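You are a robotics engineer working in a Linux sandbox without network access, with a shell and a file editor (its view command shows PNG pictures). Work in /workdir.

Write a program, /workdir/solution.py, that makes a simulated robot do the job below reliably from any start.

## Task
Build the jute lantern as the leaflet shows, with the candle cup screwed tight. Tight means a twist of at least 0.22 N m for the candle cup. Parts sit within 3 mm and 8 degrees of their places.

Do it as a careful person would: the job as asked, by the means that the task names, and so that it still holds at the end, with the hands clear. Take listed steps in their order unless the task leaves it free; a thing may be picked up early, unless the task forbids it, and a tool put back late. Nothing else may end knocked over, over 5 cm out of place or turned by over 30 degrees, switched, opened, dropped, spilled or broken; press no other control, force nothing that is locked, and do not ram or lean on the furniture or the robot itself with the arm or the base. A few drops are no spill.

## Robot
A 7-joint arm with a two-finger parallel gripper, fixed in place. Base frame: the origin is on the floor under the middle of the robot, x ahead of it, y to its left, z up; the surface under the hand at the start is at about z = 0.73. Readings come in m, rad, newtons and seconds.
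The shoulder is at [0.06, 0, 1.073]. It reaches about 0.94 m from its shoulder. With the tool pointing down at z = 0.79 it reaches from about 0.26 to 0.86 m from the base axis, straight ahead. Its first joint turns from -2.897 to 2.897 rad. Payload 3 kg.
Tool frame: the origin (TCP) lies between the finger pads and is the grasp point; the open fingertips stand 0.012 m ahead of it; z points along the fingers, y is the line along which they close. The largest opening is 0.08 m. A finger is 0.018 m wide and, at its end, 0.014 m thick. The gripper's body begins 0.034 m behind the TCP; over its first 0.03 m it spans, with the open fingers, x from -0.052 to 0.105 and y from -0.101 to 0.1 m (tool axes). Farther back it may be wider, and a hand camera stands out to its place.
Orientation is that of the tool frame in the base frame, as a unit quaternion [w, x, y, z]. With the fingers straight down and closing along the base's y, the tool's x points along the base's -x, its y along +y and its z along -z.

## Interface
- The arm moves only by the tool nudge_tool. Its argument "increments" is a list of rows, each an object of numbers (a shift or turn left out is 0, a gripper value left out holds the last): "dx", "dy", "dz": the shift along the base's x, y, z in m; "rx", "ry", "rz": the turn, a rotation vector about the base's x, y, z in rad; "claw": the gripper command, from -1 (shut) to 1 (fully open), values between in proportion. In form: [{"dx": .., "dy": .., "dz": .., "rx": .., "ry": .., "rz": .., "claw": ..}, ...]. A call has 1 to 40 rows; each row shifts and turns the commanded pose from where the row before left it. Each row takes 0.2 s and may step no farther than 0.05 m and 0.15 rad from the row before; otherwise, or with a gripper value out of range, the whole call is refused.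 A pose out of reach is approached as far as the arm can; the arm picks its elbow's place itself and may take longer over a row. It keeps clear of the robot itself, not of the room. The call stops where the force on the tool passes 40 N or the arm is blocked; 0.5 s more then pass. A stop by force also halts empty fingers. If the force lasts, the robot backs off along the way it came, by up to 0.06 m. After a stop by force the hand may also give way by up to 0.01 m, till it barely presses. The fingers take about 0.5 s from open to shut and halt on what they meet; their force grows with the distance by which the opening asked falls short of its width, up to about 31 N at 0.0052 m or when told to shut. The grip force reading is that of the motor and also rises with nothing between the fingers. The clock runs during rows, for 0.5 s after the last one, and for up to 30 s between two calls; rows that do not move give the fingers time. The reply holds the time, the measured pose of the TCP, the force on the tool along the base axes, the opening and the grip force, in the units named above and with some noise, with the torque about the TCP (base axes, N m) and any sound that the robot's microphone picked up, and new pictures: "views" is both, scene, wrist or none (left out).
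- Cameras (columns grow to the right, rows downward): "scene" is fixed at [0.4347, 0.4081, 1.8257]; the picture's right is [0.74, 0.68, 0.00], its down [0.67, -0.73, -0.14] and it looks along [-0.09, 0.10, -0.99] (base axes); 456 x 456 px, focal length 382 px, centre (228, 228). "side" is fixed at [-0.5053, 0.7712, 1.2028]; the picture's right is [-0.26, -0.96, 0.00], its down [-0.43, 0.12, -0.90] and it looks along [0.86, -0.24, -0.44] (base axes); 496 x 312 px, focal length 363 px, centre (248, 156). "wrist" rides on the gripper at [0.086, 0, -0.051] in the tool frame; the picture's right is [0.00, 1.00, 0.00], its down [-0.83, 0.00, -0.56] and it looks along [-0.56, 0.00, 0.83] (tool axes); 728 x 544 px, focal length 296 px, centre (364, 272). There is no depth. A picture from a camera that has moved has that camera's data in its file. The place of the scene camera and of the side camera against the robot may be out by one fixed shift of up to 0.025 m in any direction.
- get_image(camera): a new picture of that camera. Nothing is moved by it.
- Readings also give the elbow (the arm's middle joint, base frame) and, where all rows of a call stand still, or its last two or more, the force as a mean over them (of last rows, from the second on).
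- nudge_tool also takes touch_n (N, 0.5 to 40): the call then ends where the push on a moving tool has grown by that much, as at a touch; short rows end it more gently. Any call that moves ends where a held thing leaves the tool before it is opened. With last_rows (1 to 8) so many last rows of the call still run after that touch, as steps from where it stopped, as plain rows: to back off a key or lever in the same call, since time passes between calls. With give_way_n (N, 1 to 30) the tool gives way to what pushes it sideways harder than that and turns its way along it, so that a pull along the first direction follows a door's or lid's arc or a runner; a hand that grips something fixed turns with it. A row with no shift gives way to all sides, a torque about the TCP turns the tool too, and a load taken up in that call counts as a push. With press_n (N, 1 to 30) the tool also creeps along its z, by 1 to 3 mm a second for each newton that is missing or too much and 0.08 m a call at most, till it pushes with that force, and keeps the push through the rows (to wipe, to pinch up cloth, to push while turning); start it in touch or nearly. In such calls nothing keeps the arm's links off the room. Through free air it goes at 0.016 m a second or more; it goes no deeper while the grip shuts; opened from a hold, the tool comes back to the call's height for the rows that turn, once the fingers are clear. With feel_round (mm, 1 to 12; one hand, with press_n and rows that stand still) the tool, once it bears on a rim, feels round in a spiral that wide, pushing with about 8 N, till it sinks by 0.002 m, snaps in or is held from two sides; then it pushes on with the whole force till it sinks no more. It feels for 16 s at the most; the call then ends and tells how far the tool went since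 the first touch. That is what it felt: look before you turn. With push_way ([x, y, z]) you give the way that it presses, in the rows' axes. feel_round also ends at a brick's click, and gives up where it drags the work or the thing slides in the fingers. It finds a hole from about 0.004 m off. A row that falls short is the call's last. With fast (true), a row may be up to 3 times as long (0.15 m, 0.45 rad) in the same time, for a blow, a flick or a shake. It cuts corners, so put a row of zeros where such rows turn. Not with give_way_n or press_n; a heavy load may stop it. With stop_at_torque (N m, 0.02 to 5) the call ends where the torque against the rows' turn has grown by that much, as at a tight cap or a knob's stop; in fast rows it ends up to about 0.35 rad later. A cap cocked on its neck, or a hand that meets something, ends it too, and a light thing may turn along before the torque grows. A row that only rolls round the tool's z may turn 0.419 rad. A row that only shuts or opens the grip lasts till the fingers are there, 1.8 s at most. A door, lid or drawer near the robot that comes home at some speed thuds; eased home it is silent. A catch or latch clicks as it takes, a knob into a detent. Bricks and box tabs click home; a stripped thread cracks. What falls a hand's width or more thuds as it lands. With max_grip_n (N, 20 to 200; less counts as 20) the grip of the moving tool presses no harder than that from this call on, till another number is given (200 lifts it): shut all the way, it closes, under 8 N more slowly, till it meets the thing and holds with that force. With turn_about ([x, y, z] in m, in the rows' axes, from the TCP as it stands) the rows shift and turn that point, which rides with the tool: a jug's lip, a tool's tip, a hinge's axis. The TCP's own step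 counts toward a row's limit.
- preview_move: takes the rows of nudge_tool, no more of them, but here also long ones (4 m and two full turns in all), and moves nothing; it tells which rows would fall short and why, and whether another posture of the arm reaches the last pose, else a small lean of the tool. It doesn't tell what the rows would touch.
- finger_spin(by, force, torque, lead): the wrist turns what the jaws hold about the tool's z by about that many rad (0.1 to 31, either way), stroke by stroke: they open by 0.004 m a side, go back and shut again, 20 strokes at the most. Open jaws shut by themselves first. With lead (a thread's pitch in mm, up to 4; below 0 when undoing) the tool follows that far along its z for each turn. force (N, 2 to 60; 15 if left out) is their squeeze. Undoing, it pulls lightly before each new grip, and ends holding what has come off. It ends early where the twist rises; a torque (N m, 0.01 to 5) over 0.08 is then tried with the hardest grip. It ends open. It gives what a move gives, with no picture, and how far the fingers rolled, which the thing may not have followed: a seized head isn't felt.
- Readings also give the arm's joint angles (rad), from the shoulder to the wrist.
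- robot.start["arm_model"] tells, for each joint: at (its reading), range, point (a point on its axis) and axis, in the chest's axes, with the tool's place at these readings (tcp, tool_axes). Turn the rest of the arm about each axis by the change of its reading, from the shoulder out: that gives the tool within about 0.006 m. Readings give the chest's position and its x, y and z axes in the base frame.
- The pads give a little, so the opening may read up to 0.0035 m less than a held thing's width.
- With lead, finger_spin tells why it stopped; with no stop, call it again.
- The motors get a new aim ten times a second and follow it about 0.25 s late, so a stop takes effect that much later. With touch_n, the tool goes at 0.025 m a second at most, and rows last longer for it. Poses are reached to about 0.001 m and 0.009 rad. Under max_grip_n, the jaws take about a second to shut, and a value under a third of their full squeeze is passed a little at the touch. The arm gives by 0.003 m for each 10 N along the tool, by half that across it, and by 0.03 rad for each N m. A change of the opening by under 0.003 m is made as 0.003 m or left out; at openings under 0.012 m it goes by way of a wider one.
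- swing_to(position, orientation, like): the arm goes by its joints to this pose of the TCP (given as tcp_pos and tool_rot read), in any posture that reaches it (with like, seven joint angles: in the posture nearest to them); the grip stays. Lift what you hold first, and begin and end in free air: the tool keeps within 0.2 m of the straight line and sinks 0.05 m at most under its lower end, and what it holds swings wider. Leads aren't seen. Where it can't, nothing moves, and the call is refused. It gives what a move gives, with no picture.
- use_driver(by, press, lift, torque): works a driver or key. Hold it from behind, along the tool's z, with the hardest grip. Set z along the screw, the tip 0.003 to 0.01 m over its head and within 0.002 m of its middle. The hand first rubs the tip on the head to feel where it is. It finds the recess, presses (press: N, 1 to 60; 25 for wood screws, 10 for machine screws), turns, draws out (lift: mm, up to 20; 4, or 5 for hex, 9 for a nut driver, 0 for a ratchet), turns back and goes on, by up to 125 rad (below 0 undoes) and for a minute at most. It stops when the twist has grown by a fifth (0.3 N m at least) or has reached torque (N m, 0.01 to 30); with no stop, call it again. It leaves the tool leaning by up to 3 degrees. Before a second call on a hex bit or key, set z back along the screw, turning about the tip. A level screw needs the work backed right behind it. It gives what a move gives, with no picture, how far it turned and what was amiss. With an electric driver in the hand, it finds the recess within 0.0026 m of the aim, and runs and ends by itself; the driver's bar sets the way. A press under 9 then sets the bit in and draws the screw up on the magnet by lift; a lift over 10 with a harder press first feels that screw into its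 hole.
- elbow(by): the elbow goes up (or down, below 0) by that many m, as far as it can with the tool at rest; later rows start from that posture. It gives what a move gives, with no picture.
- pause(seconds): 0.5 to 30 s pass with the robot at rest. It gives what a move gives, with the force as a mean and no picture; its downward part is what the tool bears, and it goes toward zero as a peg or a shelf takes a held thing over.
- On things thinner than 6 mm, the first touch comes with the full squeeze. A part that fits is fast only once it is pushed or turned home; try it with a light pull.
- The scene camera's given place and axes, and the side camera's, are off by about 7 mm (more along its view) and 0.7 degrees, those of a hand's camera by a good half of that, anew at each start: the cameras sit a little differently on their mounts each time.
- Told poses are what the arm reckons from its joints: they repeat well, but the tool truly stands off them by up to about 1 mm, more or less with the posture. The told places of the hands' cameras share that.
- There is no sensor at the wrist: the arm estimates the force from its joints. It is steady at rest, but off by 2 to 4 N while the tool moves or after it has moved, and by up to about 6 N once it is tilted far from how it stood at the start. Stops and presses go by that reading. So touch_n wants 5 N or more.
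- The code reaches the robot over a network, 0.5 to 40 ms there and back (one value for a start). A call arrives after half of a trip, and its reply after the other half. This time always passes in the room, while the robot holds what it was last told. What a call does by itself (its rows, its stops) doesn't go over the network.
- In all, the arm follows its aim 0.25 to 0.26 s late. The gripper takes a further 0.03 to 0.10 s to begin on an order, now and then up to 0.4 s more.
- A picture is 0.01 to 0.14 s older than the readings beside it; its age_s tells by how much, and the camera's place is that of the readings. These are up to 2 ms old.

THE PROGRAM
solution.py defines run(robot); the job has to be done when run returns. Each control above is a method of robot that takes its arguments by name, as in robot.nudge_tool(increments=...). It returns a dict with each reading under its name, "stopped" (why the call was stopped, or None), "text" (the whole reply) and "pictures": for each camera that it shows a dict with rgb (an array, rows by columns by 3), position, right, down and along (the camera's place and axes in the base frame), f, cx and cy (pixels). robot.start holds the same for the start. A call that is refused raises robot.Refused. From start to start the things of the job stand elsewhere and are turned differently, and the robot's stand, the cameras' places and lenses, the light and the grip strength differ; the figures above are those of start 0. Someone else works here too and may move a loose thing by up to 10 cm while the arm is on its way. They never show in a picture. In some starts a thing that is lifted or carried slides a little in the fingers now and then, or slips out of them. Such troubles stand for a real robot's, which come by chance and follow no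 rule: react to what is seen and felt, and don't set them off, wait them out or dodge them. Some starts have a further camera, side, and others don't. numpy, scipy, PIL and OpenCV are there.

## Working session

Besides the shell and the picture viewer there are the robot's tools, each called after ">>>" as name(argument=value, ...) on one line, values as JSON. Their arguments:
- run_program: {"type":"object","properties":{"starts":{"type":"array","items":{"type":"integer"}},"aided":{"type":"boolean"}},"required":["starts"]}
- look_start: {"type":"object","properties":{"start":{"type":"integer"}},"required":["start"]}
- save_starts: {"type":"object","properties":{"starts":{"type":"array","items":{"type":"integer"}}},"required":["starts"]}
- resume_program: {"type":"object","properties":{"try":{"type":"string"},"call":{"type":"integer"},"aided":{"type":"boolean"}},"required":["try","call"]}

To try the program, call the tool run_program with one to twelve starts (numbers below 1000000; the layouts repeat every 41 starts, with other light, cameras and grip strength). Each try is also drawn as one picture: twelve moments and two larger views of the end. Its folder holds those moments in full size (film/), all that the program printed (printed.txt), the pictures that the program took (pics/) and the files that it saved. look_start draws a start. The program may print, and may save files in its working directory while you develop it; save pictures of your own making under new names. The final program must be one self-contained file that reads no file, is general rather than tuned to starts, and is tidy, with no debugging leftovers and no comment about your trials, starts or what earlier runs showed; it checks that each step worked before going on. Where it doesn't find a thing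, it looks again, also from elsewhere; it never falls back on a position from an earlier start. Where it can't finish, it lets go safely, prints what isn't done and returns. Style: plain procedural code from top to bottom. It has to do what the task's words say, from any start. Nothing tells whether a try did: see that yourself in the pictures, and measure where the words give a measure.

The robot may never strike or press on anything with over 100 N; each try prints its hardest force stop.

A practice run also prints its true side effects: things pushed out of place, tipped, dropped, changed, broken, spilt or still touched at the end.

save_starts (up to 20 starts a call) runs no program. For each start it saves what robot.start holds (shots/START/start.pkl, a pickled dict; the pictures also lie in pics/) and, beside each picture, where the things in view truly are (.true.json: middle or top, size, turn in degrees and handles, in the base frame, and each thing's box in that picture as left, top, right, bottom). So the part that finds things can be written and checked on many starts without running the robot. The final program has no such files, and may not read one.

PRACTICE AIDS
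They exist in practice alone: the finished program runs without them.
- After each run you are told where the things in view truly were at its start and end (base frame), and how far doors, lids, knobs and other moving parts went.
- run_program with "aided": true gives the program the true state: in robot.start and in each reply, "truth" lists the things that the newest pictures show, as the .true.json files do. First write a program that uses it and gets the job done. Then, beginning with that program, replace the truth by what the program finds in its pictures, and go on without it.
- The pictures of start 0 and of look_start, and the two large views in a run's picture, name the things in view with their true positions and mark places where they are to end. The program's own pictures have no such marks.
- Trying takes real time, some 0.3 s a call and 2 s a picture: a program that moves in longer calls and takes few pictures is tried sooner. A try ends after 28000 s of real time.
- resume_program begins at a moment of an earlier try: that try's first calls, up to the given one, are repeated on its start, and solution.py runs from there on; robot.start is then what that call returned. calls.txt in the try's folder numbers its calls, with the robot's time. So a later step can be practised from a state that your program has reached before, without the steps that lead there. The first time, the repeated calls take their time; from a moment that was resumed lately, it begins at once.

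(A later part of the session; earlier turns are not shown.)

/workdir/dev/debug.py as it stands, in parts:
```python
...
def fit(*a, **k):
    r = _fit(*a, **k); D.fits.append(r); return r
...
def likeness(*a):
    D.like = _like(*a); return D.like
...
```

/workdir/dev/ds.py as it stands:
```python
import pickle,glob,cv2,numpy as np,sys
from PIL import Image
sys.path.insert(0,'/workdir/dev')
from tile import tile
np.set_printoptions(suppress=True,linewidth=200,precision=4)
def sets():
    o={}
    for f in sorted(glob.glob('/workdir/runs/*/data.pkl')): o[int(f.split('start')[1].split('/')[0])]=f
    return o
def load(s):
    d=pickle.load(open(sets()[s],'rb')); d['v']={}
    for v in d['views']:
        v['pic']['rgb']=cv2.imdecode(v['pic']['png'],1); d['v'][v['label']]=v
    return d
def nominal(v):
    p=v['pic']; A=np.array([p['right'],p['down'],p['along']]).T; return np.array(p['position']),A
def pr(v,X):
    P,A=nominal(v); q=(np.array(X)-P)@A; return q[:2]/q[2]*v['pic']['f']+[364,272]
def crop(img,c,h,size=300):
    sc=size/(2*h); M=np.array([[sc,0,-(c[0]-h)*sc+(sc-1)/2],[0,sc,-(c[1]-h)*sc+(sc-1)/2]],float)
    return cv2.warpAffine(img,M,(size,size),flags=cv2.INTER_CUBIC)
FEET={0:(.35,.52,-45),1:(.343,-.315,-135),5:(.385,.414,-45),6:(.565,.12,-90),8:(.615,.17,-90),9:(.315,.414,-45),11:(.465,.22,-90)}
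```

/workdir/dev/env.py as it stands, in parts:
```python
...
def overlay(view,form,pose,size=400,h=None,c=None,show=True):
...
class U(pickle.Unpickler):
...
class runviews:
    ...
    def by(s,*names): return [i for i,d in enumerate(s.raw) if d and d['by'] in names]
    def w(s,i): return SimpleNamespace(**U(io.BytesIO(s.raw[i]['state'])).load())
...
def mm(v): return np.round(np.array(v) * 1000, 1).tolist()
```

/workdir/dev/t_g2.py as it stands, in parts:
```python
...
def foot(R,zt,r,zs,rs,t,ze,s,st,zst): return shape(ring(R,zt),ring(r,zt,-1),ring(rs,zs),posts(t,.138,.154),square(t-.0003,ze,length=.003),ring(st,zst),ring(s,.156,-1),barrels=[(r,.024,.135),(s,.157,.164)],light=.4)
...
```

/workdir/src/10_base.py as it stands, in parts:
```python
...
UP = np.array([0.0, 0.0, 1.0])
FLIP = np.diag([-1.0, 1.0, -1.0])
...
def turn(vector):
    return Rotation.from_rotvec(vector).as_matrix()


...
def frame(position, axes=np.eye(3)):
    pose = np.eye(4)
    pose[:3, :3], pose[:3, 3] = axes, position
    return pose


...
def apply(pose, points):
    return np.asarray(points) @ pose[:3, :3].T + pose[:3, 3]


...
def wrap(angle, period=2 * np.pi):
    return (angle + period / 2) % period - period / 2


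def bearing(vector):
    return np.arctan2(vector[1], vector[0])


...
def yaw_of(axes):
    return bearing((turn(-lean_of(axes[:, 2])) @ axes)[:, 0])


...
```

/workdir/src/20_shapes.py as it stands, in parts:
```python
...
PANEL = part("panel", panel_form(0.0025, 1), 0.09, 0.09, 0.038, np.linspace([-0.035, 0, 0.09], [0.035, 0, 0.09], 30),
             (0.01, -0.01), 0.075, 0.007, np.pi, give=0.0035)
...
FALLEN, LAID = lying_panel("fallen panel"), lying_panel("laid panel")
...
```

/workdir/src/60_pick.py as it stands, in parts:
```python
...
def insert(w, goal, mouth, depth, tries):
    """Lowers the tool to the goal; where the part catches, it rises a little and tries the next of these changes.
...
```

```bash
cd /workdir && cat > dev/t_seat2.py <<'E'
import sys; sys.path.insert(0,'dev')
from env import *
def dec(d):
    v=SimpleNamespace(**d); v.rgb=cv2.imdecode(d['jpg'],1).astype(np.float32); v.free=cv2.imdecode(d['free'],0)
    v.w=SimpleNamespace(**U(io.BytesIO(d['state'])).load()); v.camera=v.tool@v.w.mount; return v
if __name__=='__main__':
  for n,o in enumerate(pickle.load(open('dev/seatviews.pkl','rb'))):
    v=dec(o['raw']); w=v.w; pose=w.foot@o['seat']
    T=[t for t in v.truth if 'panel' in t['name']]
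    c=apply(pose,UP*.045); tr=''
    if T:
        t=min(T,key=lambda t:np.linalg.norm(np.array(t['centre'])-c)); e=(np.array(t['centre'])-c)@pose[:3,:3]; tr=f"{mm(e)} t{t['tilt']}"
    res=[]
    for y in (0,.006,.012,-.006,-.012):
        f,e=fit([v],PANEL.form,pose@frame([0,y,0]),[.001,.001,.002,.01,.01,.03],(4,3,2,1.5,1))
        off=(apply(f,UP*.09)-apply(pose,UP*.09))@pose[:3,:3]
        res.append((e,off,likeness(w,v,PANEL,f)))
    b=max(res,key=lambda r:r[0])
    print(n,o['run'][:3]+o['run'][9:],o['i'],v.by[5:],'%.2f'%res[0][0],mm(res[0][1]),'|',' '.join('%.2f'%r[0] for r in res[1:]),mm(b[1]) if b is not res[0] else '','|',tr)
E
python dev/t_seat2.py > /tmp/seat.txt; awk '{print}' /tmp/seat.txt | cut -c1-150
```

```text
0 05442 116 at 0.67 [0.0, 0.2, -0.6] | 0.41 0.26 0.48 0.19  | [-0.3, 0.1, 0.9] t0
1 05442 122 at 0.57 [0.2, 0.4, -0.1] | 0.43 0.23 0.47 0.15  | [0.5, 0.2, 0.5] t0
2 05442 128 at 0.57 [0.0, -0.2, 0.4] | 0.43 0.18 0.48 0.30  | [0.2, -0.3, 0.8] t0
3 05442 134 at 0.70 [0.1, -0.1, 0.4] | 0.48 0.24 0.33 0.12  | [0.4, -0.7, 1.1] t0
4 05444 128 at 0.57 [0.5, -0.7, 0.3] | 0.41 0.20 0.26 0.10  | [0.2, 0.0, 0.8] t0
5 05444 134 at 0.47 [0.3, 1.5, 1.0] | 0.33 0.16 0.37 0.24  | [0.3, 1.1, 1.2] t2
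6 05444 140 at 0.66 [0.5, 0.0, 0.5] | 0.29 0.12 0.52 0.33  | [-0.2, -0.1, 1.2] t0
7 05444 146 at 0.58 [0.5, -0.2, 0.7] | 0.47 0.37 0.45 0.22  | [0.2, -0.5, 1.3] t0
8 05453 143 at 0.58 [-0.1, 2.0, -0.3] | 0.24 0.08 0.32 0.19  | [0.0, 1.0, 1.1] t1
9 05453 149 at 0.54 [0.3, 2.0, 0.9] | 0.35 0.19 0.42 0.20  | [0.1, 1.0, 1.4] t1
10 05453 155 at 0.45 [-0.7, -1.1, 0.6] | 0.34 0.09 0.47 0.22 [-1.2, -6.7, -1.2] | [0.2, -0.3, 1.4] t0
11 05453 161 at 0.50 [0.2, -0.3, 0.5] | 0.28 0.20 0.24 0.07  | [0.1, -0.4, 1.3] t0
12 05456 135 at 0.12 [-0.2, -0.1, 0.3] | 0.15 0.15 0.19 0.15 [-1.0, -6.5, -0.2] | [122.7, -237.2, -133.5] t0
13 05456 136 at 0.26 [0.1, 0.6, 0.6] | 0.25 0.14 0.18 0.31 [0.0, -14.3, -1.0] | [122.7, -237.2, -133.5] t0
14 05456 137 at 0.18 [0.6, -0.5, -1.0] | 0.13 0.10 0.21 0.15 [1.9, -6.4, -0.8] | [122.7, -237.2, -133.5] t0
15 05456 138 at 0.19 [0.1, 0.2, 0.1] | 0.22 0.10 0.21 0.29 [-0.0, -11.8, 0.3] | [122.7, -237.2, -133.5] t0
16 05456 139 at 0.09 [-0.4, -0.5, -1.0] | 0.08 0.09 0.14 0.11 [-1.1, -6.6, -1.0] | [122.7, -237.2, -133.5] t0
17 05456 140 at 0.24 [0.3, -0.0, 0.1] | 0.17 0.16 0.21 0.26 [0.1, -11.4, 0.5] | [122.7, -237.2, -133.5] t0
18 05456 141 at 0.17 [0.5, 0.3, 0.2] | 0.36 0.41 0.25 0.27 [-0.1, 10.9, 1.0] | [122.7, -237.2, -133.5] t0
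19 05456 151 at 0.66 [0.0, 0.3, -0.0] | 0.32 0.22 0.46 0.28  | [0.1, 0.1, 0.3] t0
20 05456 157 at 0.61 [0.4, 0.1, 0.1] | 0.40 0.16 0.47 0.29  | [0.7, -0.1, 0.8] t0
21 05456 163 at 0.59 [-0.3, -0.3, -0.5] | 0.45 0.14 0.48 0.31  | [-0.3, 0.6, 0.4] t0
22 05458 139 at 0.29 [0.2, 0.3, -0.5] | 0.23 0.11 0.58 0.28 [-0.2, -4.6, -0.2] | [0.4, -2.4, 1.1] t3
23 05458 145 at 0.40 [-0.0, -0.0, 0.0] | 0.34 0.12 0.25 0.15  | [-0.1, 0.3, 0.6] t0
24 05458 151 at 0.34 [0.1, 0.3, 0.5] | 0.41 0.18 0.26 0.24 [1.2, 6.2, 2.1] | [0.2, -0.5, 1.0] t0
25 05458 157 at 0.49 [-0.2, -0.0, 0.6] | 0.43 0.18 0.36 0.20  | [0.1, -0.2, 0.9] t0
26 05643 120 at 0.42 [0.2, -0.5, 0.6] | 0.27 0.15 0.28 0.12  | [0.5, -0.9, 0.8] t0
27 05643 126 at 0.55 [-0.3, 0.4, 0.2] | 0.30 0.12 0.25 0.16  | [-0.2, -0.2, 0.9] t0
28 05643 132 at 0.52 [-0.2, 0.0, 0.4] | 0.20 0.06 0.39 0.20  | [0.8, 0.6, 0.8] t0
29 05643 138 at 0.49 [0.1, 0.4, 0.8] | 0.37 0.16 0.38 0.21  | [1.0, 0.8, 1.1] t0
30 05645 124 at 0.39 [0.3, -0.5, 0.2] | 0.64 0.21 0.33 0.21 [0.3, 4.3, 0.3] | [-0.0, 2.0, 1.6] t3
31 05645 130 at 0.33 [-0.2, 1.0, -0.5] | 0.31 0.20 0.66 0.35 [0.3, -3.8, 0.3] | [-0.4, -2.0, 1.4] t3
32 05645 136 at 0.53 [0.2, -0.6, 0.3] | 0.37 0.14 0.37 0.23  | [-0.1, -0.0, 1.4] t0
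33 05645 142 at 0.63 [0.0, -0.0, -0.6] | 0.43 0.16 0.27 0.12  | [0.2, 0.6, 0.9] t0
34 05646 125 at 0.59 [-0.2, -0.7, 0.4] | 0.48 0.23 0.26 0.16  | [0.2, -0.1, 0.9] t0
35 05646 131 at 0.58 [0.2, 0.2, 0.9] | 0.41 0.16 0.35 0.24  | [0.5, 0.5, 1.1] t0
36 05646 136 at 0.16 [0.3, -0.6, -1.2] | 0.14 0.10 0.19 0.22 [-1.8, -12.6, -0.7] | [-43.4, -42.8, 0.5] t0
37 05646 137 at 0.20 [0.1, 0.3, 0.3] | 0.16 0.10 0.31 0.30 [0.2, -6.7, -0.1] | [-43.4, -42.8, 0.5] t0
38 05646 138 at 0.13 [0.2, -0.6, -0.2] | 0.12 0.11 0.18 0.19 [2.1, -12.2, -0.7] | [-43.4, -42.8, 0.5] t0
39 05646 139 at 0.18 [0.4, -0.2, -0.5] | 0.13 0.10 0.18 0.23 [1.7, -13.7, -2.2] | [-43.4, -42.8, 0.5] t0
40 05646 140 at 0.15 [0.4, -0.0, 0.3] | 0.17 0.13 0.18 0.23 [-0.9, -12.8, -0.5] | [-43.4, -42.8, 0.5] t0
41 05646 141 at 0.16 [0.6, -0.9, 0.6] | 0.14 0.10 0.27 0.39 [-0.4, -12.4, -0.6] | [-43.4, -42.8, 0.5] t0
42 05646 142 at 0.31 [0.1, -0.9, 0.5] | 0.29 0.33 0.36 0.35 [1.3, -6.3, 1.6] | [-43.4, -42.8, 0.5] t0
43 05646 146 at 0.18 [-0.2, -0.1, -1.0] | 0.13 0.11 0.28 0.30 [-1.8, -11.6, -0.2] | [-43.3, -42.8, 0.5] t0
44 05646 147 at 0.19 [0.2, -0.4, 0.2] | 0.13 0.12 0.28 0.30 [-0.1, -12.2, -0.6] | [-43.3, -42.8, 0.5] t0
45 05646 148 at 0.11 [0.2, -0.7, -0.2] | 0.13 0.11 0.18 0.22 [2.0, -12.1, -0.6] | [-43.3, -42.8, 0.5] t0
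46 05646 149 at 0.16 [0.3, -0.3, -0.4] | 0.14 0.09 0.19 0.33 [1.4, -14.0, -2.2] | [-43.3, -42.8, 0.5] t0
47 05646 150 at 0.12 [0.1, -0.3, -0.6] | 0.20 0.12 0.17 0.22 [-0.8, -12.6, -0.2] | [-43.3, -42.8, 0.5] t0
48 05646 151 at 0.15 [0.8, -0.7, 1.2] | 0.13 0.11 0.24 0.34 [-0.2, -12.5, -0.6] | [-43.3, -42.8, 0.5] t0
49 05646 152 at 0.30 [-0.5, -1.0, -0.9] | 0.22 0.32 0.33 0.32 [-0.4, -5.9, -0.3] | [-43.3, -42.8, 0.5] t0
50 05646 168 at 0.72 [-0.5, -0.4, -0.2] | 0.40 0.22 0.46 0.27  | [-0.9, -0.6, 1.0] t0
51 05646 174 at 0.58 [-0.5, 0.2, 0.9] | 0.37 0.24 0.35 0.20  | [-0.8, 0.0, 1.4] t0
52 05648 118 at 0.66 [0.1, -1.0, -0.1] | 0.45 0.22 0.39 0.16  | [-0.9, -0.2, 0.1] t0
53 05648 124 at 0.62 [-0.6, -0.2, 0.2] | 0.39 0.15 0.40 0.23  | [-0.6, 0.6, 0.1] t0
54 05648 130 at 0.63 [-0.2, -0.2, -0.1] | 0.35 0.23 0.49 0.30  | [-0.6, -0.8, 0.3] t0
55 05648 136 at 0.64 [0.1, 0.9, 0.4] | 0.48 0.30 0.41 0.27  | [-0.1, 0.4, 0.7] t0
56 05650 158 at 0.67 [0.1, -0.1, -0.0] | 0.29 0.16 0.53 0.24  | [-0.0, 0.3, 1.7] t0
57 05650 164 at 0.70 [0.3, -0.1, 0.6] | 0.41 0.22 0.41 0.29  | [-0.4, -0.2, 2.2] t0
58 05650 170 at 0.62 [-0.2, -0.6, 0.7] | 0.43 0.15 0.44 0.30  | [-0.3, -0.1, 1.8] t0
59 05650 176 at 0.63 [0.2, -0.6, -0.1] | 0.37 0.21 0.33 0.22  | [0.1, -0.8, 1.2] t0
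60 05651 118 at 0.35 [0.4, -0.9, 0.3] | 0.34 0.13 0.25 0.11  | [-0.1, -1.2, 1.1] t1
61 05651 124 at 0.48 [0.4, -0.0, 1.0] | 0.27 0.20 0.28 0.16  | [0.8, -0.2, 1.3] t0
62 05651 130 at 0.35 [0.2, 0.4, 0.5] | 0.42 0.18 0.33 0.26 [0.7, 6.0, 2.2] | [-0.5, -0.6, 1.0] t0
63 05651 136 at 0.46 [-0.2, 0.5, 0.8] | 0.36 0.05 0.40 0.20  | [-0.4, -0.1, 0.8] t0
64 05655 116 at 0.58 [0.2, 0.3, 0.3] | 0.41 0.18 0.29 0.16  | [0.1, 0.1, -0.4] t0
65 05655 122 at 0.55 [-0.1, 0.3, 0.1] | 0.37 0.13 0.36 0.21  | [0.2, 0.4, -0.6] t0
66 05655 128 at 0.66 [-0.4, 0.1, 0.1] | 0.29 0.13 0.51 0.26  | [-0.1, 0.3, -0.4] t0
67 05655 134 at 0.57 [-0.0, 0.1, 0.5] | 0.43 0.28 0.41 0.21  | [0.8, -0.6, -0.3] t0
68 05657 119 at 0.32 [1.0, -0.7, 0.3] | 0.31 0.19 0.37 0.17 [0.8, -7.9, 0.8] | [0.7, -1.4, 1.6] t2
69 05657 125 at 0.60 [0.5, 0.7, 0.1] | 0.33 0.17 0.40 0.27  | [-0.2, -0.1, 1.3] t0
70 05657 131 at 0.54 [-0.2, -0.3, 0.3] | 0.40 0.14 0.39 0.27  | [-0.6, 0.5, 1.2] t0
71 05657 146 at 0.59 [0.3, -0.6, 0.4] | 0.45 0.27 0.31 0.11  | [-0.2, -0.0, 1.5] t0
72 05756 68 at 0.62 [0.3, -0.8, 0.1] | 0.45 0.29 0.31 0.25  | [0.8, -0.3, 0.1] t0
73 05756 69 down 0.37 [0.0, -0.3, 0.5] | 0.14 0.13 0.69 0.75 [0.5, -10.0, 0.8] | [0.3, -1.7, 0.2] t3
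74 05756 69 down 0.76 [-0.5, 0.3, -0.0] | 0.64 0.49 0.32 0.02  | [-0.3, 0.7, 0.1] t0
75 05756 69 down 0.77 [0.0, 0.2, -0.7] | 0.35 0.09 0.64 0.56  | [0.3, 0.1, 0.1] t0
76 05756 69 down 0.79 [0.4, -0.6, -0.5] | 0.67 0.53 0.38 0.11  | [0.8, -0.3, 0.1] t0
77 05846 5 at 0.17 [-0.0, -0.7, -0.7] | 0.14 0.11 0.20 0.24 [-2.0, -11.9, -1.1] | [-43.2, -42.6, 0.5] t0
78 05846 6 at 0.20 [-0.2, 0.2, 0.4] | 0.15 0.13 0.30 0.30 [-0.5, -6.7, 0.1] | [-43.2, -42.6, 0.5] t0
79 05846 7 at 0.16 [-0.2, -0.5, -0.1] | 0.13 0.15 0.17 0.20 [2.1, -12.1, -1.1] | [-43.2, -42.6, 0.5] t0
80 05846 8 at 0.16 [-1.0, -0.9, 0.7] | 0.12 0.08 0.20 0.30 [0.6, -13.8, -1.6] | [-43.2, -42.6, 0.5] t0
81 05846 9 at 0.15 [-0.2, 0.2, 0.1] | 0.18 0.14 0.16 0.23 [-1.0, -12.4, -0.6] | [-43.2, -42.6, 0.5] t0
82 05846 10 at 0.19 [1.1, -0.6, 1.9] | 0.14 0.12 0.25 0.34 [-0.3, -12.3, -0.3] | [-43.2, -42.6, 0.5] t0
83 05846 11 at 0.32 [-0.8, -1.0, -0.9] | 0.27 0.32 0.36 0.26 [-1.9, -6.3, -1.0] | [-43.2, -42.6, 0.5] t0
84 05846 21 at 0.56 [0.3, 0.6, 0.3] | 0.26 0.29 0.43 0.32  | [-0.0, -0.2, 0.9] t0
85 05846 27 at 0.57 [-0.1, 0.2, 0.8] | 0.48 0.36 0.40 0.25  | [-0.3, -0.5, 0.9] t0
86 05846 28 down 0.76 [0.1, -0.1, -0.3] | 0.60 0.48 0.40 0.10  | [-0.6, 0.8, 0.9] t0
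87 05846 28 down 0.65 [0.0, 0.4, 0.0] | 0.29 0.09 0.40 0.40  | [0.4, 0.7, 0.9] t0
88 05846 28 down 0.34 [-0.8, -0.3, 0.6] | 0.10 0.13 0.66 0.71 [0.3, -10.2, 1.4] | [-0.3, -2.4, 0.9] t3
89 05846 28 down 0.67 [-0.1, -0.2, -0.3] | 0.50 0.44 0.36 0.06  | [-0.3, -0.5, 0.9] t0
90 06015 44 at 0.54 [0.3, -0.3, 0.6] | 0.43 0.23 0.32 0.27  | [0.6, -0.0, -0.3] t0
91 06015 62 at 0.62 [-0.1, -0.4, 0.5] | 0.41 0.19 0.44 0.24  | [0.3, 0.4, -0.2] t0
92 0605 44 at 0.48 [-0.2, 0.5, -0.4] | 0.31 0.23 0.63 0.42 [0.5, -5.5, -0.5] | [-0.2, -2.2, 0.2] t4
93 0605 65 at 0.49 [0.5, 0.2, 0.2] | 0.55 0.39 0.35 0.22 [0.1, 5.8, 0.0] | [0.1, 2.3, 0.0] t4
94 0605 224 at 0.58 [1.0, -0.7, 0.6] | 0.65 0.31 0.47 0.28 [-0.4, 4.4, -0.9] | [-0.7, 2.1, -0.1] t177
95 0605 225 at 0.59 [0.6, -0.5, 0.7] | 0.64 0.30 0.45 0.42 [-0.3, 4.6, -1.0] | [-0.7, 2.1, -0.1] t177
96 0608 44 at 0.55 [0.0, -0.1, 0.7] | 0.39 0.15 0.24 0.16  | [0.1, -0.2, 0.1] t0
97 0608 62 at 0.58 [0.3, -1.1, 1.0] | 0.33 0.10 0.40 0.20  | [0.5, 0.1, 0.2] t0
98 0608 84 at 0.69 [0.2, 1.3, -0.1] | 0.34 0.22 0.46 0.23  | [0.5, 0.3, 0.1] t179
99 0608 106 at 0.56 [-0.1, 0.2, -0.0] | 0.51 0.29 0.37 0.26  | [-0.6, -0.7, -0.1] t180
100 0610 63 at 0.38 [0.8, -0.0, -0.0] | 0.32 0.20 0.62 0.37 [-1.0, -4.6, -0.4] | [-0.9, -1.8, 0.6] t3
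101 0610 79 at 0.62 [0.3, 1.5, 0.7] | 0.32 0.12 0.37 0.25  | [0.6, 1.1, 0.7] t1
102 0610 85 at 0.50 [1.4, 0.0, 1.0] | 0.60 0.44 0.45 0.34 [0.6, 5.4, -0.4] | [0.2, 2.5, -0.1] t4
103 0610 325 at 0.71 [-1.1, -0.4, 0.4] | 0.54 0.34 0.46 0.42  | [-1.4, 0.4, 0.7] t1
104 0610 358 at 0.28 [-0.3, 1.0, -2.0] | 0.31 0.38 0.33 0.29 [-1.1, 12.3, 1.1] | [0.6, -16.5, -12.4] t55
105 0611 68 at 0.37 [0.8, 0.6, 0.3] | 0.49 0.35 0.17 0.19 [-0.4, 6.2, -0.3] | [0.3, 3.7, -0.7] t4
106 0611 74 at 0.38 [0.7, 0.1, 0.4] | 0.64 0.35 0.20 0.21 [-0.2, 5.0, 0.2] | [-0.6, 2.5, -0.7] t3
107 0611 75 at 0.51 [0.2, -0.1, -0.3] | 0.59 0.28 0.30 0.31 [0.3, 4.9, -0.8] | [-0.6, 2.5, -0.7] t3
108 0611 81 at 0.45 [-0.0, -0.7, 0.4] | 0.30 0.20 0.56 0.28 [1.4, -5.8, -0.9] | [1.7, -3.1, -1.4] t4
109 0611 106 at 0.24 [2.0, -0.0, 0.2] | 0.28 0.23 0.29 0.25 [-0.0, -5.6, 1.2] | [-1.0, -2.1, -3.3] t157
110 0611 107 at 0.35 [0.9, -0.2, 0.7] | 0.32 0.25 0.31 0.36 [0.1, -12.5, -0.1] | [-1.0, -2.1, -3.3] t157
111 0611 306 at 0.79 [0.7, -0.3, 0.3] | 0.46 0.41 0.40 0.49  | [0.9, 0.1, -0.4] t179
112 0611 337 at 0.54 [-0.2, 0.7, 1.1] | 0.43 0.21 0.32 0.51  | [0.1, 1.0, -0.0] t179
113 0613 59 at 0.26 [1.6, 0.1, -0.6] | 0.73 0.36 0.36 0.42 [-0.6, 7.9, 0.1] | [-0.3, 9.7, 0.3] t3
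114 0613 60 at 0.29 [-0.2, 1.3, 0.2] | 0.68 0.45 0.30 0.28 [-0.5, 7.9, -0.3] | [-0.3, 9.7, 0.3] t3
115 0613 66 at 0.42 [-0.9, -0.4, -2.2] | 0.67 0.33 0.24 0.21 [-0.0, 4.5, -0.3] | [-0.7, 1.5, 0.2] t3
116 0613 72 at 0.60 [0.3, -0.7, 0.7] | 0.35 0.25 0.40 0.19  | [-0.4, -0.4, 0.3] t0
117 0613 84 at 0.49 [0.4, 1.1, 1.0] | 0.30 0.25 0.62 0.23 [-0.4, -3.7, 0.6] | [-0.9, -1.6, 0.4] t2
118 0613 96 at 0.49 [0.5, 0.6, 1.7] | 0.23 0.20 0.57 0.32 [0.1, -3.7, 0.8] | [0.6, -1.8, 0.2] t1
119 0613 108 at 0.52 [1.3, 0.1, 0.4] | 0.34 0.19 0.51 0.34  | [-0.6, -3.0, 0.1] t2
120 0613 120 at 0.48 [1.8, -1.5, -2.0] | 0.29 0.20 0.64 0.31 [-0.3, -6.9, -1.3] | [-0.4, -4.2, -0.4] t4
121 0613 121 at 0.46 [-0.8, -0.5, 1.8] | 0.53 0.46 0.71 0.42 [-0.5, -7.0, -0.8] | [-0.4, -4.2, -0.4] t4
122 0613 122 down 0.50 [-1.4, -0.1, 0.0] | 0.77 0.64 0.34 0.08 [-0.2, 8.3, 0.2] | [1.6, 10.2, -0.3] t3
123 0613 122 down 0.32 [-0.3, 0.8, 0.2] | 0.31 0.10 0.68 0.70 [-0.4, -9.6, 2.2] | [2.0, -1.9, -0.5] t3
124 0613 122 down 0.65 [0.8, -2.2, -0.5] | 0.28 0.02 0.55 0.57  | [-0.0, -2.4, 0.7] t1
125 0613 122 down 0.64 [0.6, -2.2, 0.8] | 0.46 0.38 0.71 0.34 [-0.1, -7.2, -0.8] | [-0.4, -4.2, -0.4] t4
126 0618 64 at 0.68 [-1.0, -0.1, -0.3] | 0.40 0.29 0.39 0.46  | [-1.3, -0.8, 0.2] t0
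127 0618 70 at 0.31 [-0.3, 1.0, -0.6] | 0.30 0.16 0.35 0.12 [-0.1, -7.9, 0.3] | [-0.6, -1.5, -0.1] t2
128 0618 83 at 0.61 [0.1, 0.6, -0.2] | 0.35 0.24 0.47 0.25  | [0.2, -0.1, -0.4] t0
129 0618 147 at 0.55 [0.1, -0.1, -0.0] | 0.31 0.15 0.46 0.29  | [-0.0, 0.4, -0.0] t0
130 0618 159 at 0.78 [0.5, -1.3, 0.7] | 0.50 0.32 0.45 0.66  | [0.7, -1.3, 0.9] t0
131 0618 180 at 0.73 [0.5, -0.2, 0.2] | 0.52 0.40 0.47 0.48  | [1.1, -0.0, 0.6] t0
132 0618 219 at 0.76 [-0.4, -1.2, 0.0] | 0.53 0.35 0.45 0.38  | [0.2, -1.1, 0.9] t1
133 0618 220 down 0.64 [-0.7, -0.2, 0.1] | 0.51 0.41 0.28 0.01  | [-1.2, -0.1, 0.8] t0
134 0618 220 down 0.36 [-0.7, 0.6, -0.3] | 0.71 0.68 0.08 0.05 [-0.1, 5.6, 0.5] | [-0.6, 3.2, 0.8] t4
135 0618 220 down 0.83 [-1.1, 0.1, 0.1] | 0.39 0.14 0.73 0.54  | [-1.2, -0.2, 0.8] t0
136 0618 220 down 0.66 [-0.5, -1.9, 0.2] | 0.71 0.61 0.30 0.15 [-0.7, 3.1, 0.7] | [0.2, -1.1, 0.9] t1
```

```bash
cd /workdir && cat dev/sum.py; ls runs/056_start45; python dev/sum.py 056 | cut -c1-260
```

```text
import sys,glob,re
for d in sorted(glob.glob('/workdir/runs/%s*'%sys.argv[1])):
    L=open(d+'/log.txt').read().split('\n'); out=[]; step=''
    for l in L:
        if '=====' in l: step=l.split('=====')[1].split()[0]
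        m=re.search(r'insert calls (\d+)',l)
        if m and int(m.group(1))>3: out.append('%s:%dhops'%(step,(int(m.group(1))-2)//2))
        if 'TROUBLE' in l and not re.search('in (take|draw_tight)',l) or 'in take' in l and ('fingers' in l): out.append('%s:%s T(%s)'%(step,l.split(']')[0][1:],l.split('TROUBLE in ')[1][:60]))
        if 'HEARD' in l: out.append('%s:%s %s'%(step,l.split(']')[0][1:],l.split('HEARD')[1][:25]))
        if 'check_grip' in l and 'n=1 ' not in l and 'TROUBLE' not in l: out.append('%s:%s'%(step,l.split('check_grip')[1].replace('  ',' ')))
        if 'passed its limit' in l: out.append(step+':40N')
        if 'wring_cup True' in l: out.append(l.split('] ',1)[1].split(' [(')[0][15:])
        if 'SHORT' in l: out.append(step+':'+l[:70])
        if 'is_seated' in l and 'views 1' not in l: out.append(step+':'+l.split('is_seated')[1][:50])
        if 'Traceback' in l or 'Error' in l: out.append(l)
    print(d.split('/')[-1],'; '.join(out))
calls.txt
dev.pkl
film
film.png
log.txt
pics
printed.txt
solution.py
056_start43 10:[367 v106] follow SHORT [-0.7, 4.0, -0.2] at [276.7, 450.7, 903.9] j [; turned 16.1 T [0.01, 0.49, 0.51, 0.19, 0.2, 0.44, 0.44, 0.41, 0.39, 0.21, 0.26]
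056_start45 1:2hops; 1:58 v17  thud; 3:92 v25 T(examine the red drum is not where it was seen last fit 0.03); turned 17.2 T [0.12, 0.11, 0.07, 0.12, 0.02, 0.76, 0.8, 0.72, 0.61, 0.6, 0.6]
056_start46 5:[150 v38] follow SHORT [-2.2, -2.3, 8.2] at [247.7, 751.2, 782.4] j [ ; 5:8hops; turned 17.8 T [0.05, 0.14, 0.06, 0.04, 0.06, 0.51, 0.53, 0.57, 0.48, 0.62, 0.68]; 14:497 v134 T(follow the panel slipped out of the fingers last fit 0.68); 14: False
056_start48 1:57 v17  thud; 5:4hops; turned 14.9 T [0.23, 0.13, 0.1, 0.07, 0.06, 0.93, 0.9, 0.53, 0.55, 0.85, 0.78]
056_start50 1:55 v17  thud; 2:72 v21  thud; 2:72 v21 T(follow the walnut disc slipped out of the fingers last fit 0); 2: False walnut disc views 3 like 0.03 e=0.55 off [0; 4:173 v48 T(follow the walnut disc slipped out of the fingers last fit 0); 4:173 v48 T(t
056_start51 1:56 v17  thud; turned 19.7 T [0.34, 0.26, 0.27, 0.31, 0.32, 0.8, 0.81, 0.57, 0.57, 0.64, 0.71]
056_start55 1:55 v17  thud; 3:1hops; 7:1hops; turned 15.9 T [0.16, 0.1, 0.1, 0.0, 0.03, 0.16, 0.15, 0.6, 0.63, 0.62, 0.53]
056_start57 3:1hops; turned 16.0 T [0.18, 0.1, -0.01, 0.58, 0.57, 0.7, 0.72, 0.55, 0.49, 0.49, 0.43]
```

```bash
cd /workdir && cat > dev/t_end.py <<'E'
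import sys; sys.path.insert(0,'dev')
from env import *
for r in sorted(os.listdir('runs')):
    if r[:3] not in sys.argv[1:] or not os.path.exists(f'runs/{r}/dev.pkl'): continue
    V=runviews(r); d=V.raw[-1]; T=d['truth']
    fl=None
    for q in V.raw[:0:-1]:
        f=[t for t in q['truth'] if 'floor' in t['name']]
        if f: fl=f[0]; break
    if not fl: continue
    c=np.array(fl['centre']); R=turn(UP*np.radians(fl['yaw']))
    print(r,d['by'],[(mm((np.array(t['centre'])-c)@R),t['tilt']) for t in T if 'panel' in t['name'] or 'roof' in t['name']])
E
python dev/t_end.py 054 056 057 058 042 043; python - <<'E'
import json,glob
f=sorted(glob.glob('/workdir/shots/*/pics/*scene.true.json'))[0]
d=json.load(open(f)); 
T=d['things'] if isinstance(d,dict) else d
for t in T:
    if 'panel' in t['name'] or 'roof' in t['name'] or 'floor' in t['name']: print({k:v for k,v in t.items() if k!='box'})
E
```

```text
042_start12 look_at [([42.8, 0.2, 41.0], 1), ([-42.9, 0.8, 41.0], 0), ([-1.0, 41.6, 41.0], 3), ([1.0, -41.6, 41.0], 0), ([-0.4, 2.0, 95.0], 0)]
043_start41 look_at [([-0.3, 42.2, 41.0], 0), ([-42.7, -1.2, 41.0], 0), ([-0.0, -40.8, 41.0], 3), ([43.0, -0.2, 41.0], 0), ([0.3, -1.4, 94.0], 0)]
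043_start47 look_at [([0.2, 42.7, 41.0], 0), ([43.4, 1.0, 41.0], 0), ([1.0, -43.4, 41.0], 0), ([-42.7, 0.2, 41.0], 0), ([0.0, 0.0, 94.0], 0)]
043_start52 examine [([15.6, -201.4, 35.0], 0), ([12.5, -251.4, 35.0], 0), ([-123.5, -193.4, 35.0], 0), ([-126.6, -243.4, 35.0], 0), ([-159.9, 2.5, 8.0], 0)]
043_start54 look_at [([0.5, -43.3, 41.0], 0), ([43.3, 0.5, 41.0], 0), ([0.1, 40.5, 41.0], 3), ([-42.7, 0.3, 41.0], 0), ([0.5, 0.8, 94.0], 0)]
043_start58 look_at [([-0.1, -43.0, 41.0], 0), ([-43.0, 0.1, 41.0], 0), ([1.0, 43.2, 41.0], 0), ([41.0, -0.5, 41.0], 3), ([-0.2, 1.0, 95.0], 0)]
043_start60 straddle_cup [([137.7, 195.3, -93.0], 0), ([103.5, 231.8, -93.0], 0), ([239.7, 291.2, -93.0], 0), ([205.5, 327.7, -93.0], 0), ([371.2, 137.7, -120.0], 0)]
054_start42 look_at [([0.0, 44.1, 41.0], 0), ([43.3, 0.5, 41.0], 0), ([-0.3, -42.7, 41.0], 0), ([-40.8, 1.5, 41.0], 3), ([-0.3, 1.4, 94.0], 0)]
054_start44 look_at [([0.8, 43.4, 41.0], 0), ([-42.5, 0.3, 41.0], 1), ([0.6, -40.7, 41.0], 3), ([42.9, 0.6, 41.0], 0), ([1.8, -0.9, 94.0], 0)]
054_start49 wring_cup [([214.8, 42.3, -93.0], 0), ([215.6, 92.3, -93.0], 0), ([354.8, 41.8, -93.0], 0), ([355.7, 91.8, -93.0], 0), ([422.9, -66.4, -120.0], 0)]
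054_start53 look_at [([43.0, -0.4, 41.0], 0), ([0.4, 43.0, 41.0], 0), ([-40.8, 0.1, 41.0], 3), ([-0.4, -43.0, 41.0], 0), ([0.0, 0.0, 94.0], 0)]
054_start56 examine [([0.5, -42.7, 41.0], 0), ([43.0, -0.4, 41.0], 0), ([-160.7, 241.6, -100.0], 90), ([-0.9, 40.5, 41.0], 3), ([-90.3, 425.2, -120.0], 0)]
054_start58 look_at [([-43.5, -0.7, 41.0], 0), ([-0.2, -43.9, 41.0], 0), ([42.9, -0.6, 41.0], 0), ([-0.3, 42.5, 41.0], 0), ([0.0, 0.0, 94.0], 0)]
056_start43 look_at [([43.4, 0.7, 41.0], 0), ([0.1, 40.7, 41.0], 3), ([-42.9, 0.2, 41.0], 0), ([0.3, -42.1, 40.0], 0), ([0.0, 0.0, 94.0], 0)]
056_start45 look_at [([0.1, -43.3, 41.0], 0), ([42.4, -0.2, 41.0], 0), ([0.2, 42.4, 41.0], 0), ([-43.0, -1.1, 41.0], 0), ([0.3, -0.9, 94.0], 0)]
056_start46 look_at [([-5.6, 125.1, -142.0], 90), ([42.5, -0.3, 41.0], 0), ([-0.3, -42.5, 41.0], 0), ([-42.9, -0.6, 41.0], 0), ([0.0, 0.0, 94.0], 0)]
056_start48 look_at [([0.7, 43.8, 41.0], 0), ([42.9, -0.2, 41.0], 0), ([-42.9, 0.2, 41.0], 0), ([1.2, -42.5, 41.0], 0), ([0.0, 0.0, 94.0], 0)]
056_start50 look_at [([42.9, -0.9, 41.0], 0), ([0.0, 43.4, 41.0], 0), ([-43.4, 0.0, 41.0], 0), ([0.4, -40.2, 41.0], 3), ([0.5, -1.3, 94.0], 0)]
056_start51 look_at [([-41.2, 0.6, 41.0], 3), ([-0.2, -42.2, 41.0], 0), ([-0.1, 43.1, 41.0], 0), ([43.1, 0.1, 41.0], 0), ([0.4, -0.9, 94.0], 0)]
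056_start55 look_at [([-43.0, -0.6, 41.0], 0), ([-0.6, 43.0, 41.0], 0), ([-0.2, -40.3, 41.0], 3), ([42.5, -0.3, 41.0], 0), ([-0.5, -0.9, 94.0], 0)]
056_start57 look_at [([1.2, 43.0, 41.0], 0), ([-42.7, 0.2, 41.0], 0), ([-0.8, -40.8, 41.0], 3), ([43.7, 0.0, 41.0], 0), ([0.3, -1.0, 94.0], 0)]
057_start56 look_at [([-0.4, -40.9, 41.0], 3), ([42.7, 0.3, 41.0], 0), ([-43.7, -0.7, 40.0], 0), ([-0.3, 42.7, 41.0], 0), ([-0.9, -0.4, 94.0], 0)]
058_start46 look_at [([0.9, 42.9, 41.0], 0), ([-40.7, 0.9, 41.0], 3), ([-0.9, -42.9, 41.0], 0), ([43.4, -0.0, 41.0], 0), ([-0.9, 0.4, 94.0], 0)]
{'name': 'slotted lantern floor', 'centre': [0.441, 0.324, 0.748], 'size': [0.104, 0.104, 0.02], 'yaw': 122.0, 'tilt': 0, 'foot_top_z': [0.738, 0.758]}
{'name': 'wound shade panel', 'centre': [0.548, 0.4, 0.783], 'size': [0.076, 0.007, 0.09], 'yaw': -45.0, 'tilt': 0, 'foot_top_z': [0.738, 0.828]}
{'name': 'wound shade panel', 'centre': [0.583, 0.435, 0.783], 'size': [0.076, 0.007, 0.09], 'yaw': -45.0, 'tilt': 0, 'foot_top_z': [0.738, 0.828]}
{'name': 'wound shade panel', 'centre': [0.647, 0.301, 0.783], 'size': [0.076, 0.007, 0.09], 'yaw': -45.0, 'tilt': 0, 'foot_top_z': [0.738, 0.828]}
{'name': 'wound shade panel', 'centre': [0.682, 0.336, 0.783], 'size': [0.076, 0.007, 0.09], 'yaw': -45.0, 'tilt': 0, 'foot_top_z': [0.738, 0.828]}
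{'name': 'lantern roof', 'centre': [0.55, 0.111, 0.755], 'size': [0.108, 0.108, 0.036], 'yaw': -45.0, 'tilt': 3, 'foot_top_z': [0.733, 0.778]}
```

```bash
cd /workdir && cat > dev/t_lean.py <<'E'
import sys; sys.path.insert(0,'dev')
from env import *
for r in sys.argv[1:]:
    V=runviews(r); last=None; fl=None; print(r)
    for i,q in enumerate(V.raw):
        if not q: continue
        f=[t for t in q['truth'] if 'floor' in t['name']]
        if f: fl=f[0]
        if not fl or fl['centre'][2]<.85: continue
        c=np.array(fl['centre']); R=turn(UP*np.radians(fl['yaw']))
        P=[((np.array(t['centre'])-c)@R,t['tilt']) for t in q['truth'] if 'panel' in t['name'] and abs(t['centre'][2]-c[2]-.041)<.004 and np.hypot(*(np.array(t['centre'])-c)[:2])<.06]
        s=sorted((int(round(np.degrees(bearing(p))/90))*90%360,t) for p,t in P)
        if P and s!=last:
            hy=np.degrees(wrap(yaw_of(q['tool'][:3,:3]@FLIP)-np.radians(fl['yaw'])))%360
            print('  ',i,q['by'],q['call'],len(V.w(i).built),s,'hand yaw %.0f'%hy); last=s
E
python dev/t_lean.py 056_start43 056_start50 056_start51 056_start55 056_start57 056_start45
```

```text
056_start43
   120 look_at 422 10 [(0, 0)] hand yaw 89
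   126 look_at 447 11 [(0, 1), (180, 0)] hand yaw 90
   132 look_at 472 12 [(0, 0), (90, 0), (180, 0)] hand yaw 360
   138 look_at 497 13 [(0, 1), (90, 3), (180, 0), (270, 0)] hand yaw 360
   144 look_at 522 14 [(0, 0), (90, 3), (180, 0), (270, 0)] hand yaw 120
056_start50
   158 look_at 547 10 [(180, 0)] hand yaw 90
   164 look_at 572 11 [(0, 0), (180, 1)] hand yaw 90
   170 look_at 597 12 [(0, 0), (180, 1), (270, 0)] hand yaw 180
   176 look_at 622 13 [(0, 0), (90, 0), (180, 1), (270, 3)] hand yaw 180
   182 look_at 647 14 [(0, 0), (90, 0), (180, 0), (270, 3)] hand yaw 194
056_start51
   118 look_at 418 10 [(90, 1)] hand yaw 180
   124 look_at 443 11 [(90, 1), (270, 0)] hand yaw 181
   130 look_at 468 12 [(90, 0), (180, 0), (270, 0)] hand yaw 271
   136 look_at 493 13 [(0, 0), (90, 0), (180, 3), (270, 0)] hand yaw 270
056_start55
   116 look_at 416 10 [(180, 0)] hand yaw 270
   122 look_at 441 11 [(0, 0), (180, 0)] hand yaw 270
   128 look_at 466 12 [(0, 0), (180, 0), (270, 0)] hand yaw 180
   134 look_at 491 13 [(0, 0), (90, 0), (180, 0), (270, 3)] hand yaw 180
056_start57
   119 look_at 420 10 [(270, 2)] hand yaw 180
   125 look_at 445 11 [(90, 0), (270, 3)] hand yaw 179
   131 look_at 470 12 [(0, 0), (90, 0), (270, 3)] hand yaw 269
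   146 look_at 522 13 [(0, 0), (90, 0), (180, 0), (270, 3)] hand yaw 270
056_start45
   124 look_at 443 10 [(90, 3)] hand yaw 0
   130 look_at 468 11 [(90, 3), (270, 3)] hand yaw 0
   136 look_at 493 12 [(90, 3), (180, 0), (270, 3)] hand yaw 90
   142 look_at 518 13 [(0, 0), (90, 3), (180, 0), (270, 3)] hand yaw 90
   148 look_at 543 14 [(0, 0), (90, 0), (180, 0), (270, 0)] hand yaw 121
```

```bash
cd /workdir && cat > dev/t_seat3.py <<'E'
import sys; sys.path.insert(0,'dev')
from env import *
from t_seat2 import dec
rows=[]
for n,o in enumerate(pickle.load(open('dev/seatviews.pkl','rb'))):
    v=dec(o['raw']); w=v.w; pose=w.foot@o['seat']
    T=[t for t in v.truth if 'panel' in t['name']]
    c=apply(pose,UP*.045); t=min(T,key=lambda t:np.linalg.norm(np.array(t['centre'])-c)); e=(np.array(t['centre'])-c)@pose[:3,:3]
    cls='seat' if np.linalg.norm(e)<.005 and min(t['tilt'],180-t['tilt'])<6 else 'basin' if np.linalg.norm(e)<.012 and t['tilt']<6 else 'none'
    def best(y,z):
        R=[fit([v],PANEL.form,pose@frame([0,y,z],turn([a,0,0])),[.0005,.0005,.002,.01,.005,.01],(3,2,1.5,1)) for a in (0,.055,-.055)]
        return max(r[1] for r in R)
    inward=np.sign((w.foot[:3,3]-pose[:3,3])@pose[:3,1])
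    rows.append((cls,v.by[5:],best(0,0),best(.011*inward,.0025),n))
for cls in('seat','basin','none'):
    for by in('at','down'):
        R=sorted([r for r in rows if r[0]==cls and r[1]==by],key=lambda r:r[2])
        print(cls,by,len(R),' '.join('%d:%.2f/%.2f'%(r[4],r[2],r[3]) for r in (R[:14] if cls=='seat' else R[-14:])))
        if cls=='seat': print('   worst margin',' '.join('%d:%.2f/%.2f'%(r[4],r[2],r[3]) for r in sorted(R,key=lambda r:r[2]-r[3])[:8]))
E
python dev/t_seat3.py
```

```text
seat at 88 24:0.33/0.27 10:0.42/0.41 26:0.42/0.26 23:0.42/0.25 62:0.43/0.36 63:0.45/0.32 60:0.46/0.32 25:0.46/0.37 61:0.46/0.26 120:0.47/0.24 105:0.48/0.20 119:0.48/0.21 118:0.48/0.23 11:0.48/0.30
   worst margin 10:0.42/0.41 24:0.33/0.27 85:0.53/0.47 62:0.43/0.36 2:0.57/0.49 84:0.55/0.47 25:0.46/0.37 111:0.79/0.69
seat down 15 87:0.64/0.39 133:0.64/0.46 124:0.65/0.56 123:0.66/0.69 89:0.67/0.45 136:0.69/0.49 125:0.70/0.41 88:0.74/0.74 134:0.74/0.66 86:0.75/0.55 74:0.75/0.56 73:0.76/0.73 75:0.76/0.64 76:0.79/0.63
   worst margin 123:0.66/0.69 88:0.74/0.74 73:0.76/0.73 134:0.74/0.66 124:0.65/0.56 75:0.76/0.64 135:0.81/0.66 76:0.79/0.63
basin at 2 113:0.37/0.65 114:0.51/0.71
basin down 1 122:0.48/0.60
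none at 31 18:0.22/0.23 13:0.23/0.32 17:0.23/0.30 48:0.23/0.31 82:0.24/0.32 44:0.27/0.32 37:0.27/0.30 78:0.28/0.28 109:0.29/0.29 83:0.29/0.28 49:0.30/0.34 104:0.30/0.36 42:0.33/0.32 110:0.34/0.21
none down 0 
```

```bash
cd /workdir && cat > dev/t_laid.py <<'E'
import sys; sys.path.insert(0,'dev')
from env import *
out=[]
for r in sorted(os.listdir('runs')):
    if r[:3] not in ('060','061') or not os.path.exists(f'runs/{r}/dev.pkl'): continue
    V=runviews(r); tk=None
    for i in V.by('take','slot_in_aslant'):
        w=V.w(i)
        if w.held and w.held.kind is LAID:
            if V.raw[i]['by']=='take': tk=i
            elif V.raw[i-1]['by']=='slot_in_aslant': out.append(dict(run=r,i=i,take=V.raw[tk],first=V.raw[i-1],second=V.raw[i]))
    del V
pickle.dump(out,open('dev/laidviews.pkl','wb')); print(len(out))
from t_seat2 import dec
ims=[]
for o in out:
    a,b=dec(o['take']),dec(o['second'])
    def te(v,p):
        pose=v.tool@p; c=apply(pose,UP*.0035); t=min([t for t in v.truth if 'panel' in t['name']],key=lambda t:np.linalg.norm(np.array(t['centre'])-c))
        return mm((np.array(t['centre'])-c)@pose[:3,:3]),t['tilt']
    print(o['run'][:3]+o['run'][9:],o['i'],mm([a.width,b.width]),te(a,a.w.held.pose),te(b,b.w.held.pose))
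    ims.append(np.vstack([overlay(v,LAID.form,v.tool@v.w.held.pose,260) for v in(a,b)]))
Image=__import__('PIL.Image').Image
Image.fromarray(np.vstack([np.hstack(ims[k:k+6]) for k in (5,11)])).save('/tmp/laid.png')
E
python dev/t_laid.py
```

```text
17
0610 299 [61.9, 61.6] ([-1.9, 0.1, 0.2], 90) ([-1.7, 0.9, -1.1], 1)
0610 324 [61.9, 61.9] ([-0.7, 0.3, 0.3], 90) ([-0.3, 0.9, 0.4], 0)
0610 336 [61.9, 61.9] ([-1.4, 0.6, 0.3], 90) ([-8.3, -0.3, 0.7], 0)
0610 357 [61.9, 61.9] ([-1.4, 0.5, 0.5], 90) ([-0.8, -0.3, 0.4], 0)
0611 57 [63.1, 63.1] ([-2.2, 0.2, -0.4], 90) ([-2.2, -0.6, -2.6], 178)
0611 105 [63.1, 63.1] ([-1.7, 0.3, -0.2], 90) ([-3.1, -0.3, -2.9], 176)
0611 305 [62.7, 63.1] ([-1.9, 0.3, -0.7], 90) ([-1.4, -1.8, -0.5], 180)
0611 336 [63.1, 63.1] ([-1.6, -0.1, -0.2], 90) ([-1.7, -0.3, -0.0], 180)
0613 58 [61.9, 61.9] ([-0.9, 0.2, -0.1], 90) ([-1.6, 0.3, -0.2], 1)
0613 83 [62.1, 62.1] ([-0.5, 0.2, 0.3], 90) ([-0.7, 0.3, 0.5], 0)
0613 95 [62.1, 62.1] ([-1.8, -0.5, 0.4], 90) ([-1.9, 1.0, 0.5], 1)
0613 107 [62.1, 62.1] ([-1.0, -0.1, 0.3], 90) ([-0.7, 0.2, 0.5], 0)
0613 119 [62.1, 62.1] ([-1.4, -0.3, 0.3], 90) ([-1.4, -0.2, 0.1], 0)
0618 63 [62.4, 62.4] ([-1.1, -0.5, 0.5], 90) ([-1.0, 0.6, 1.9], 1)
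0618 158 [62.1, 62.1] ([-2.7, -0.9, 1.4], 90) ([-2.0, -1.3, 1.3], 1)
0618 179 [62.1, 62.1] ([-1.1, -0.2, 0.3], 90) ([-1.4, -0.7, -0.2], 0)
0618 218 [62.5, 62.4] ([-1.4, -0.2, 0.3], 90) ([-1.3, -0.1, -0.2], 0)
```

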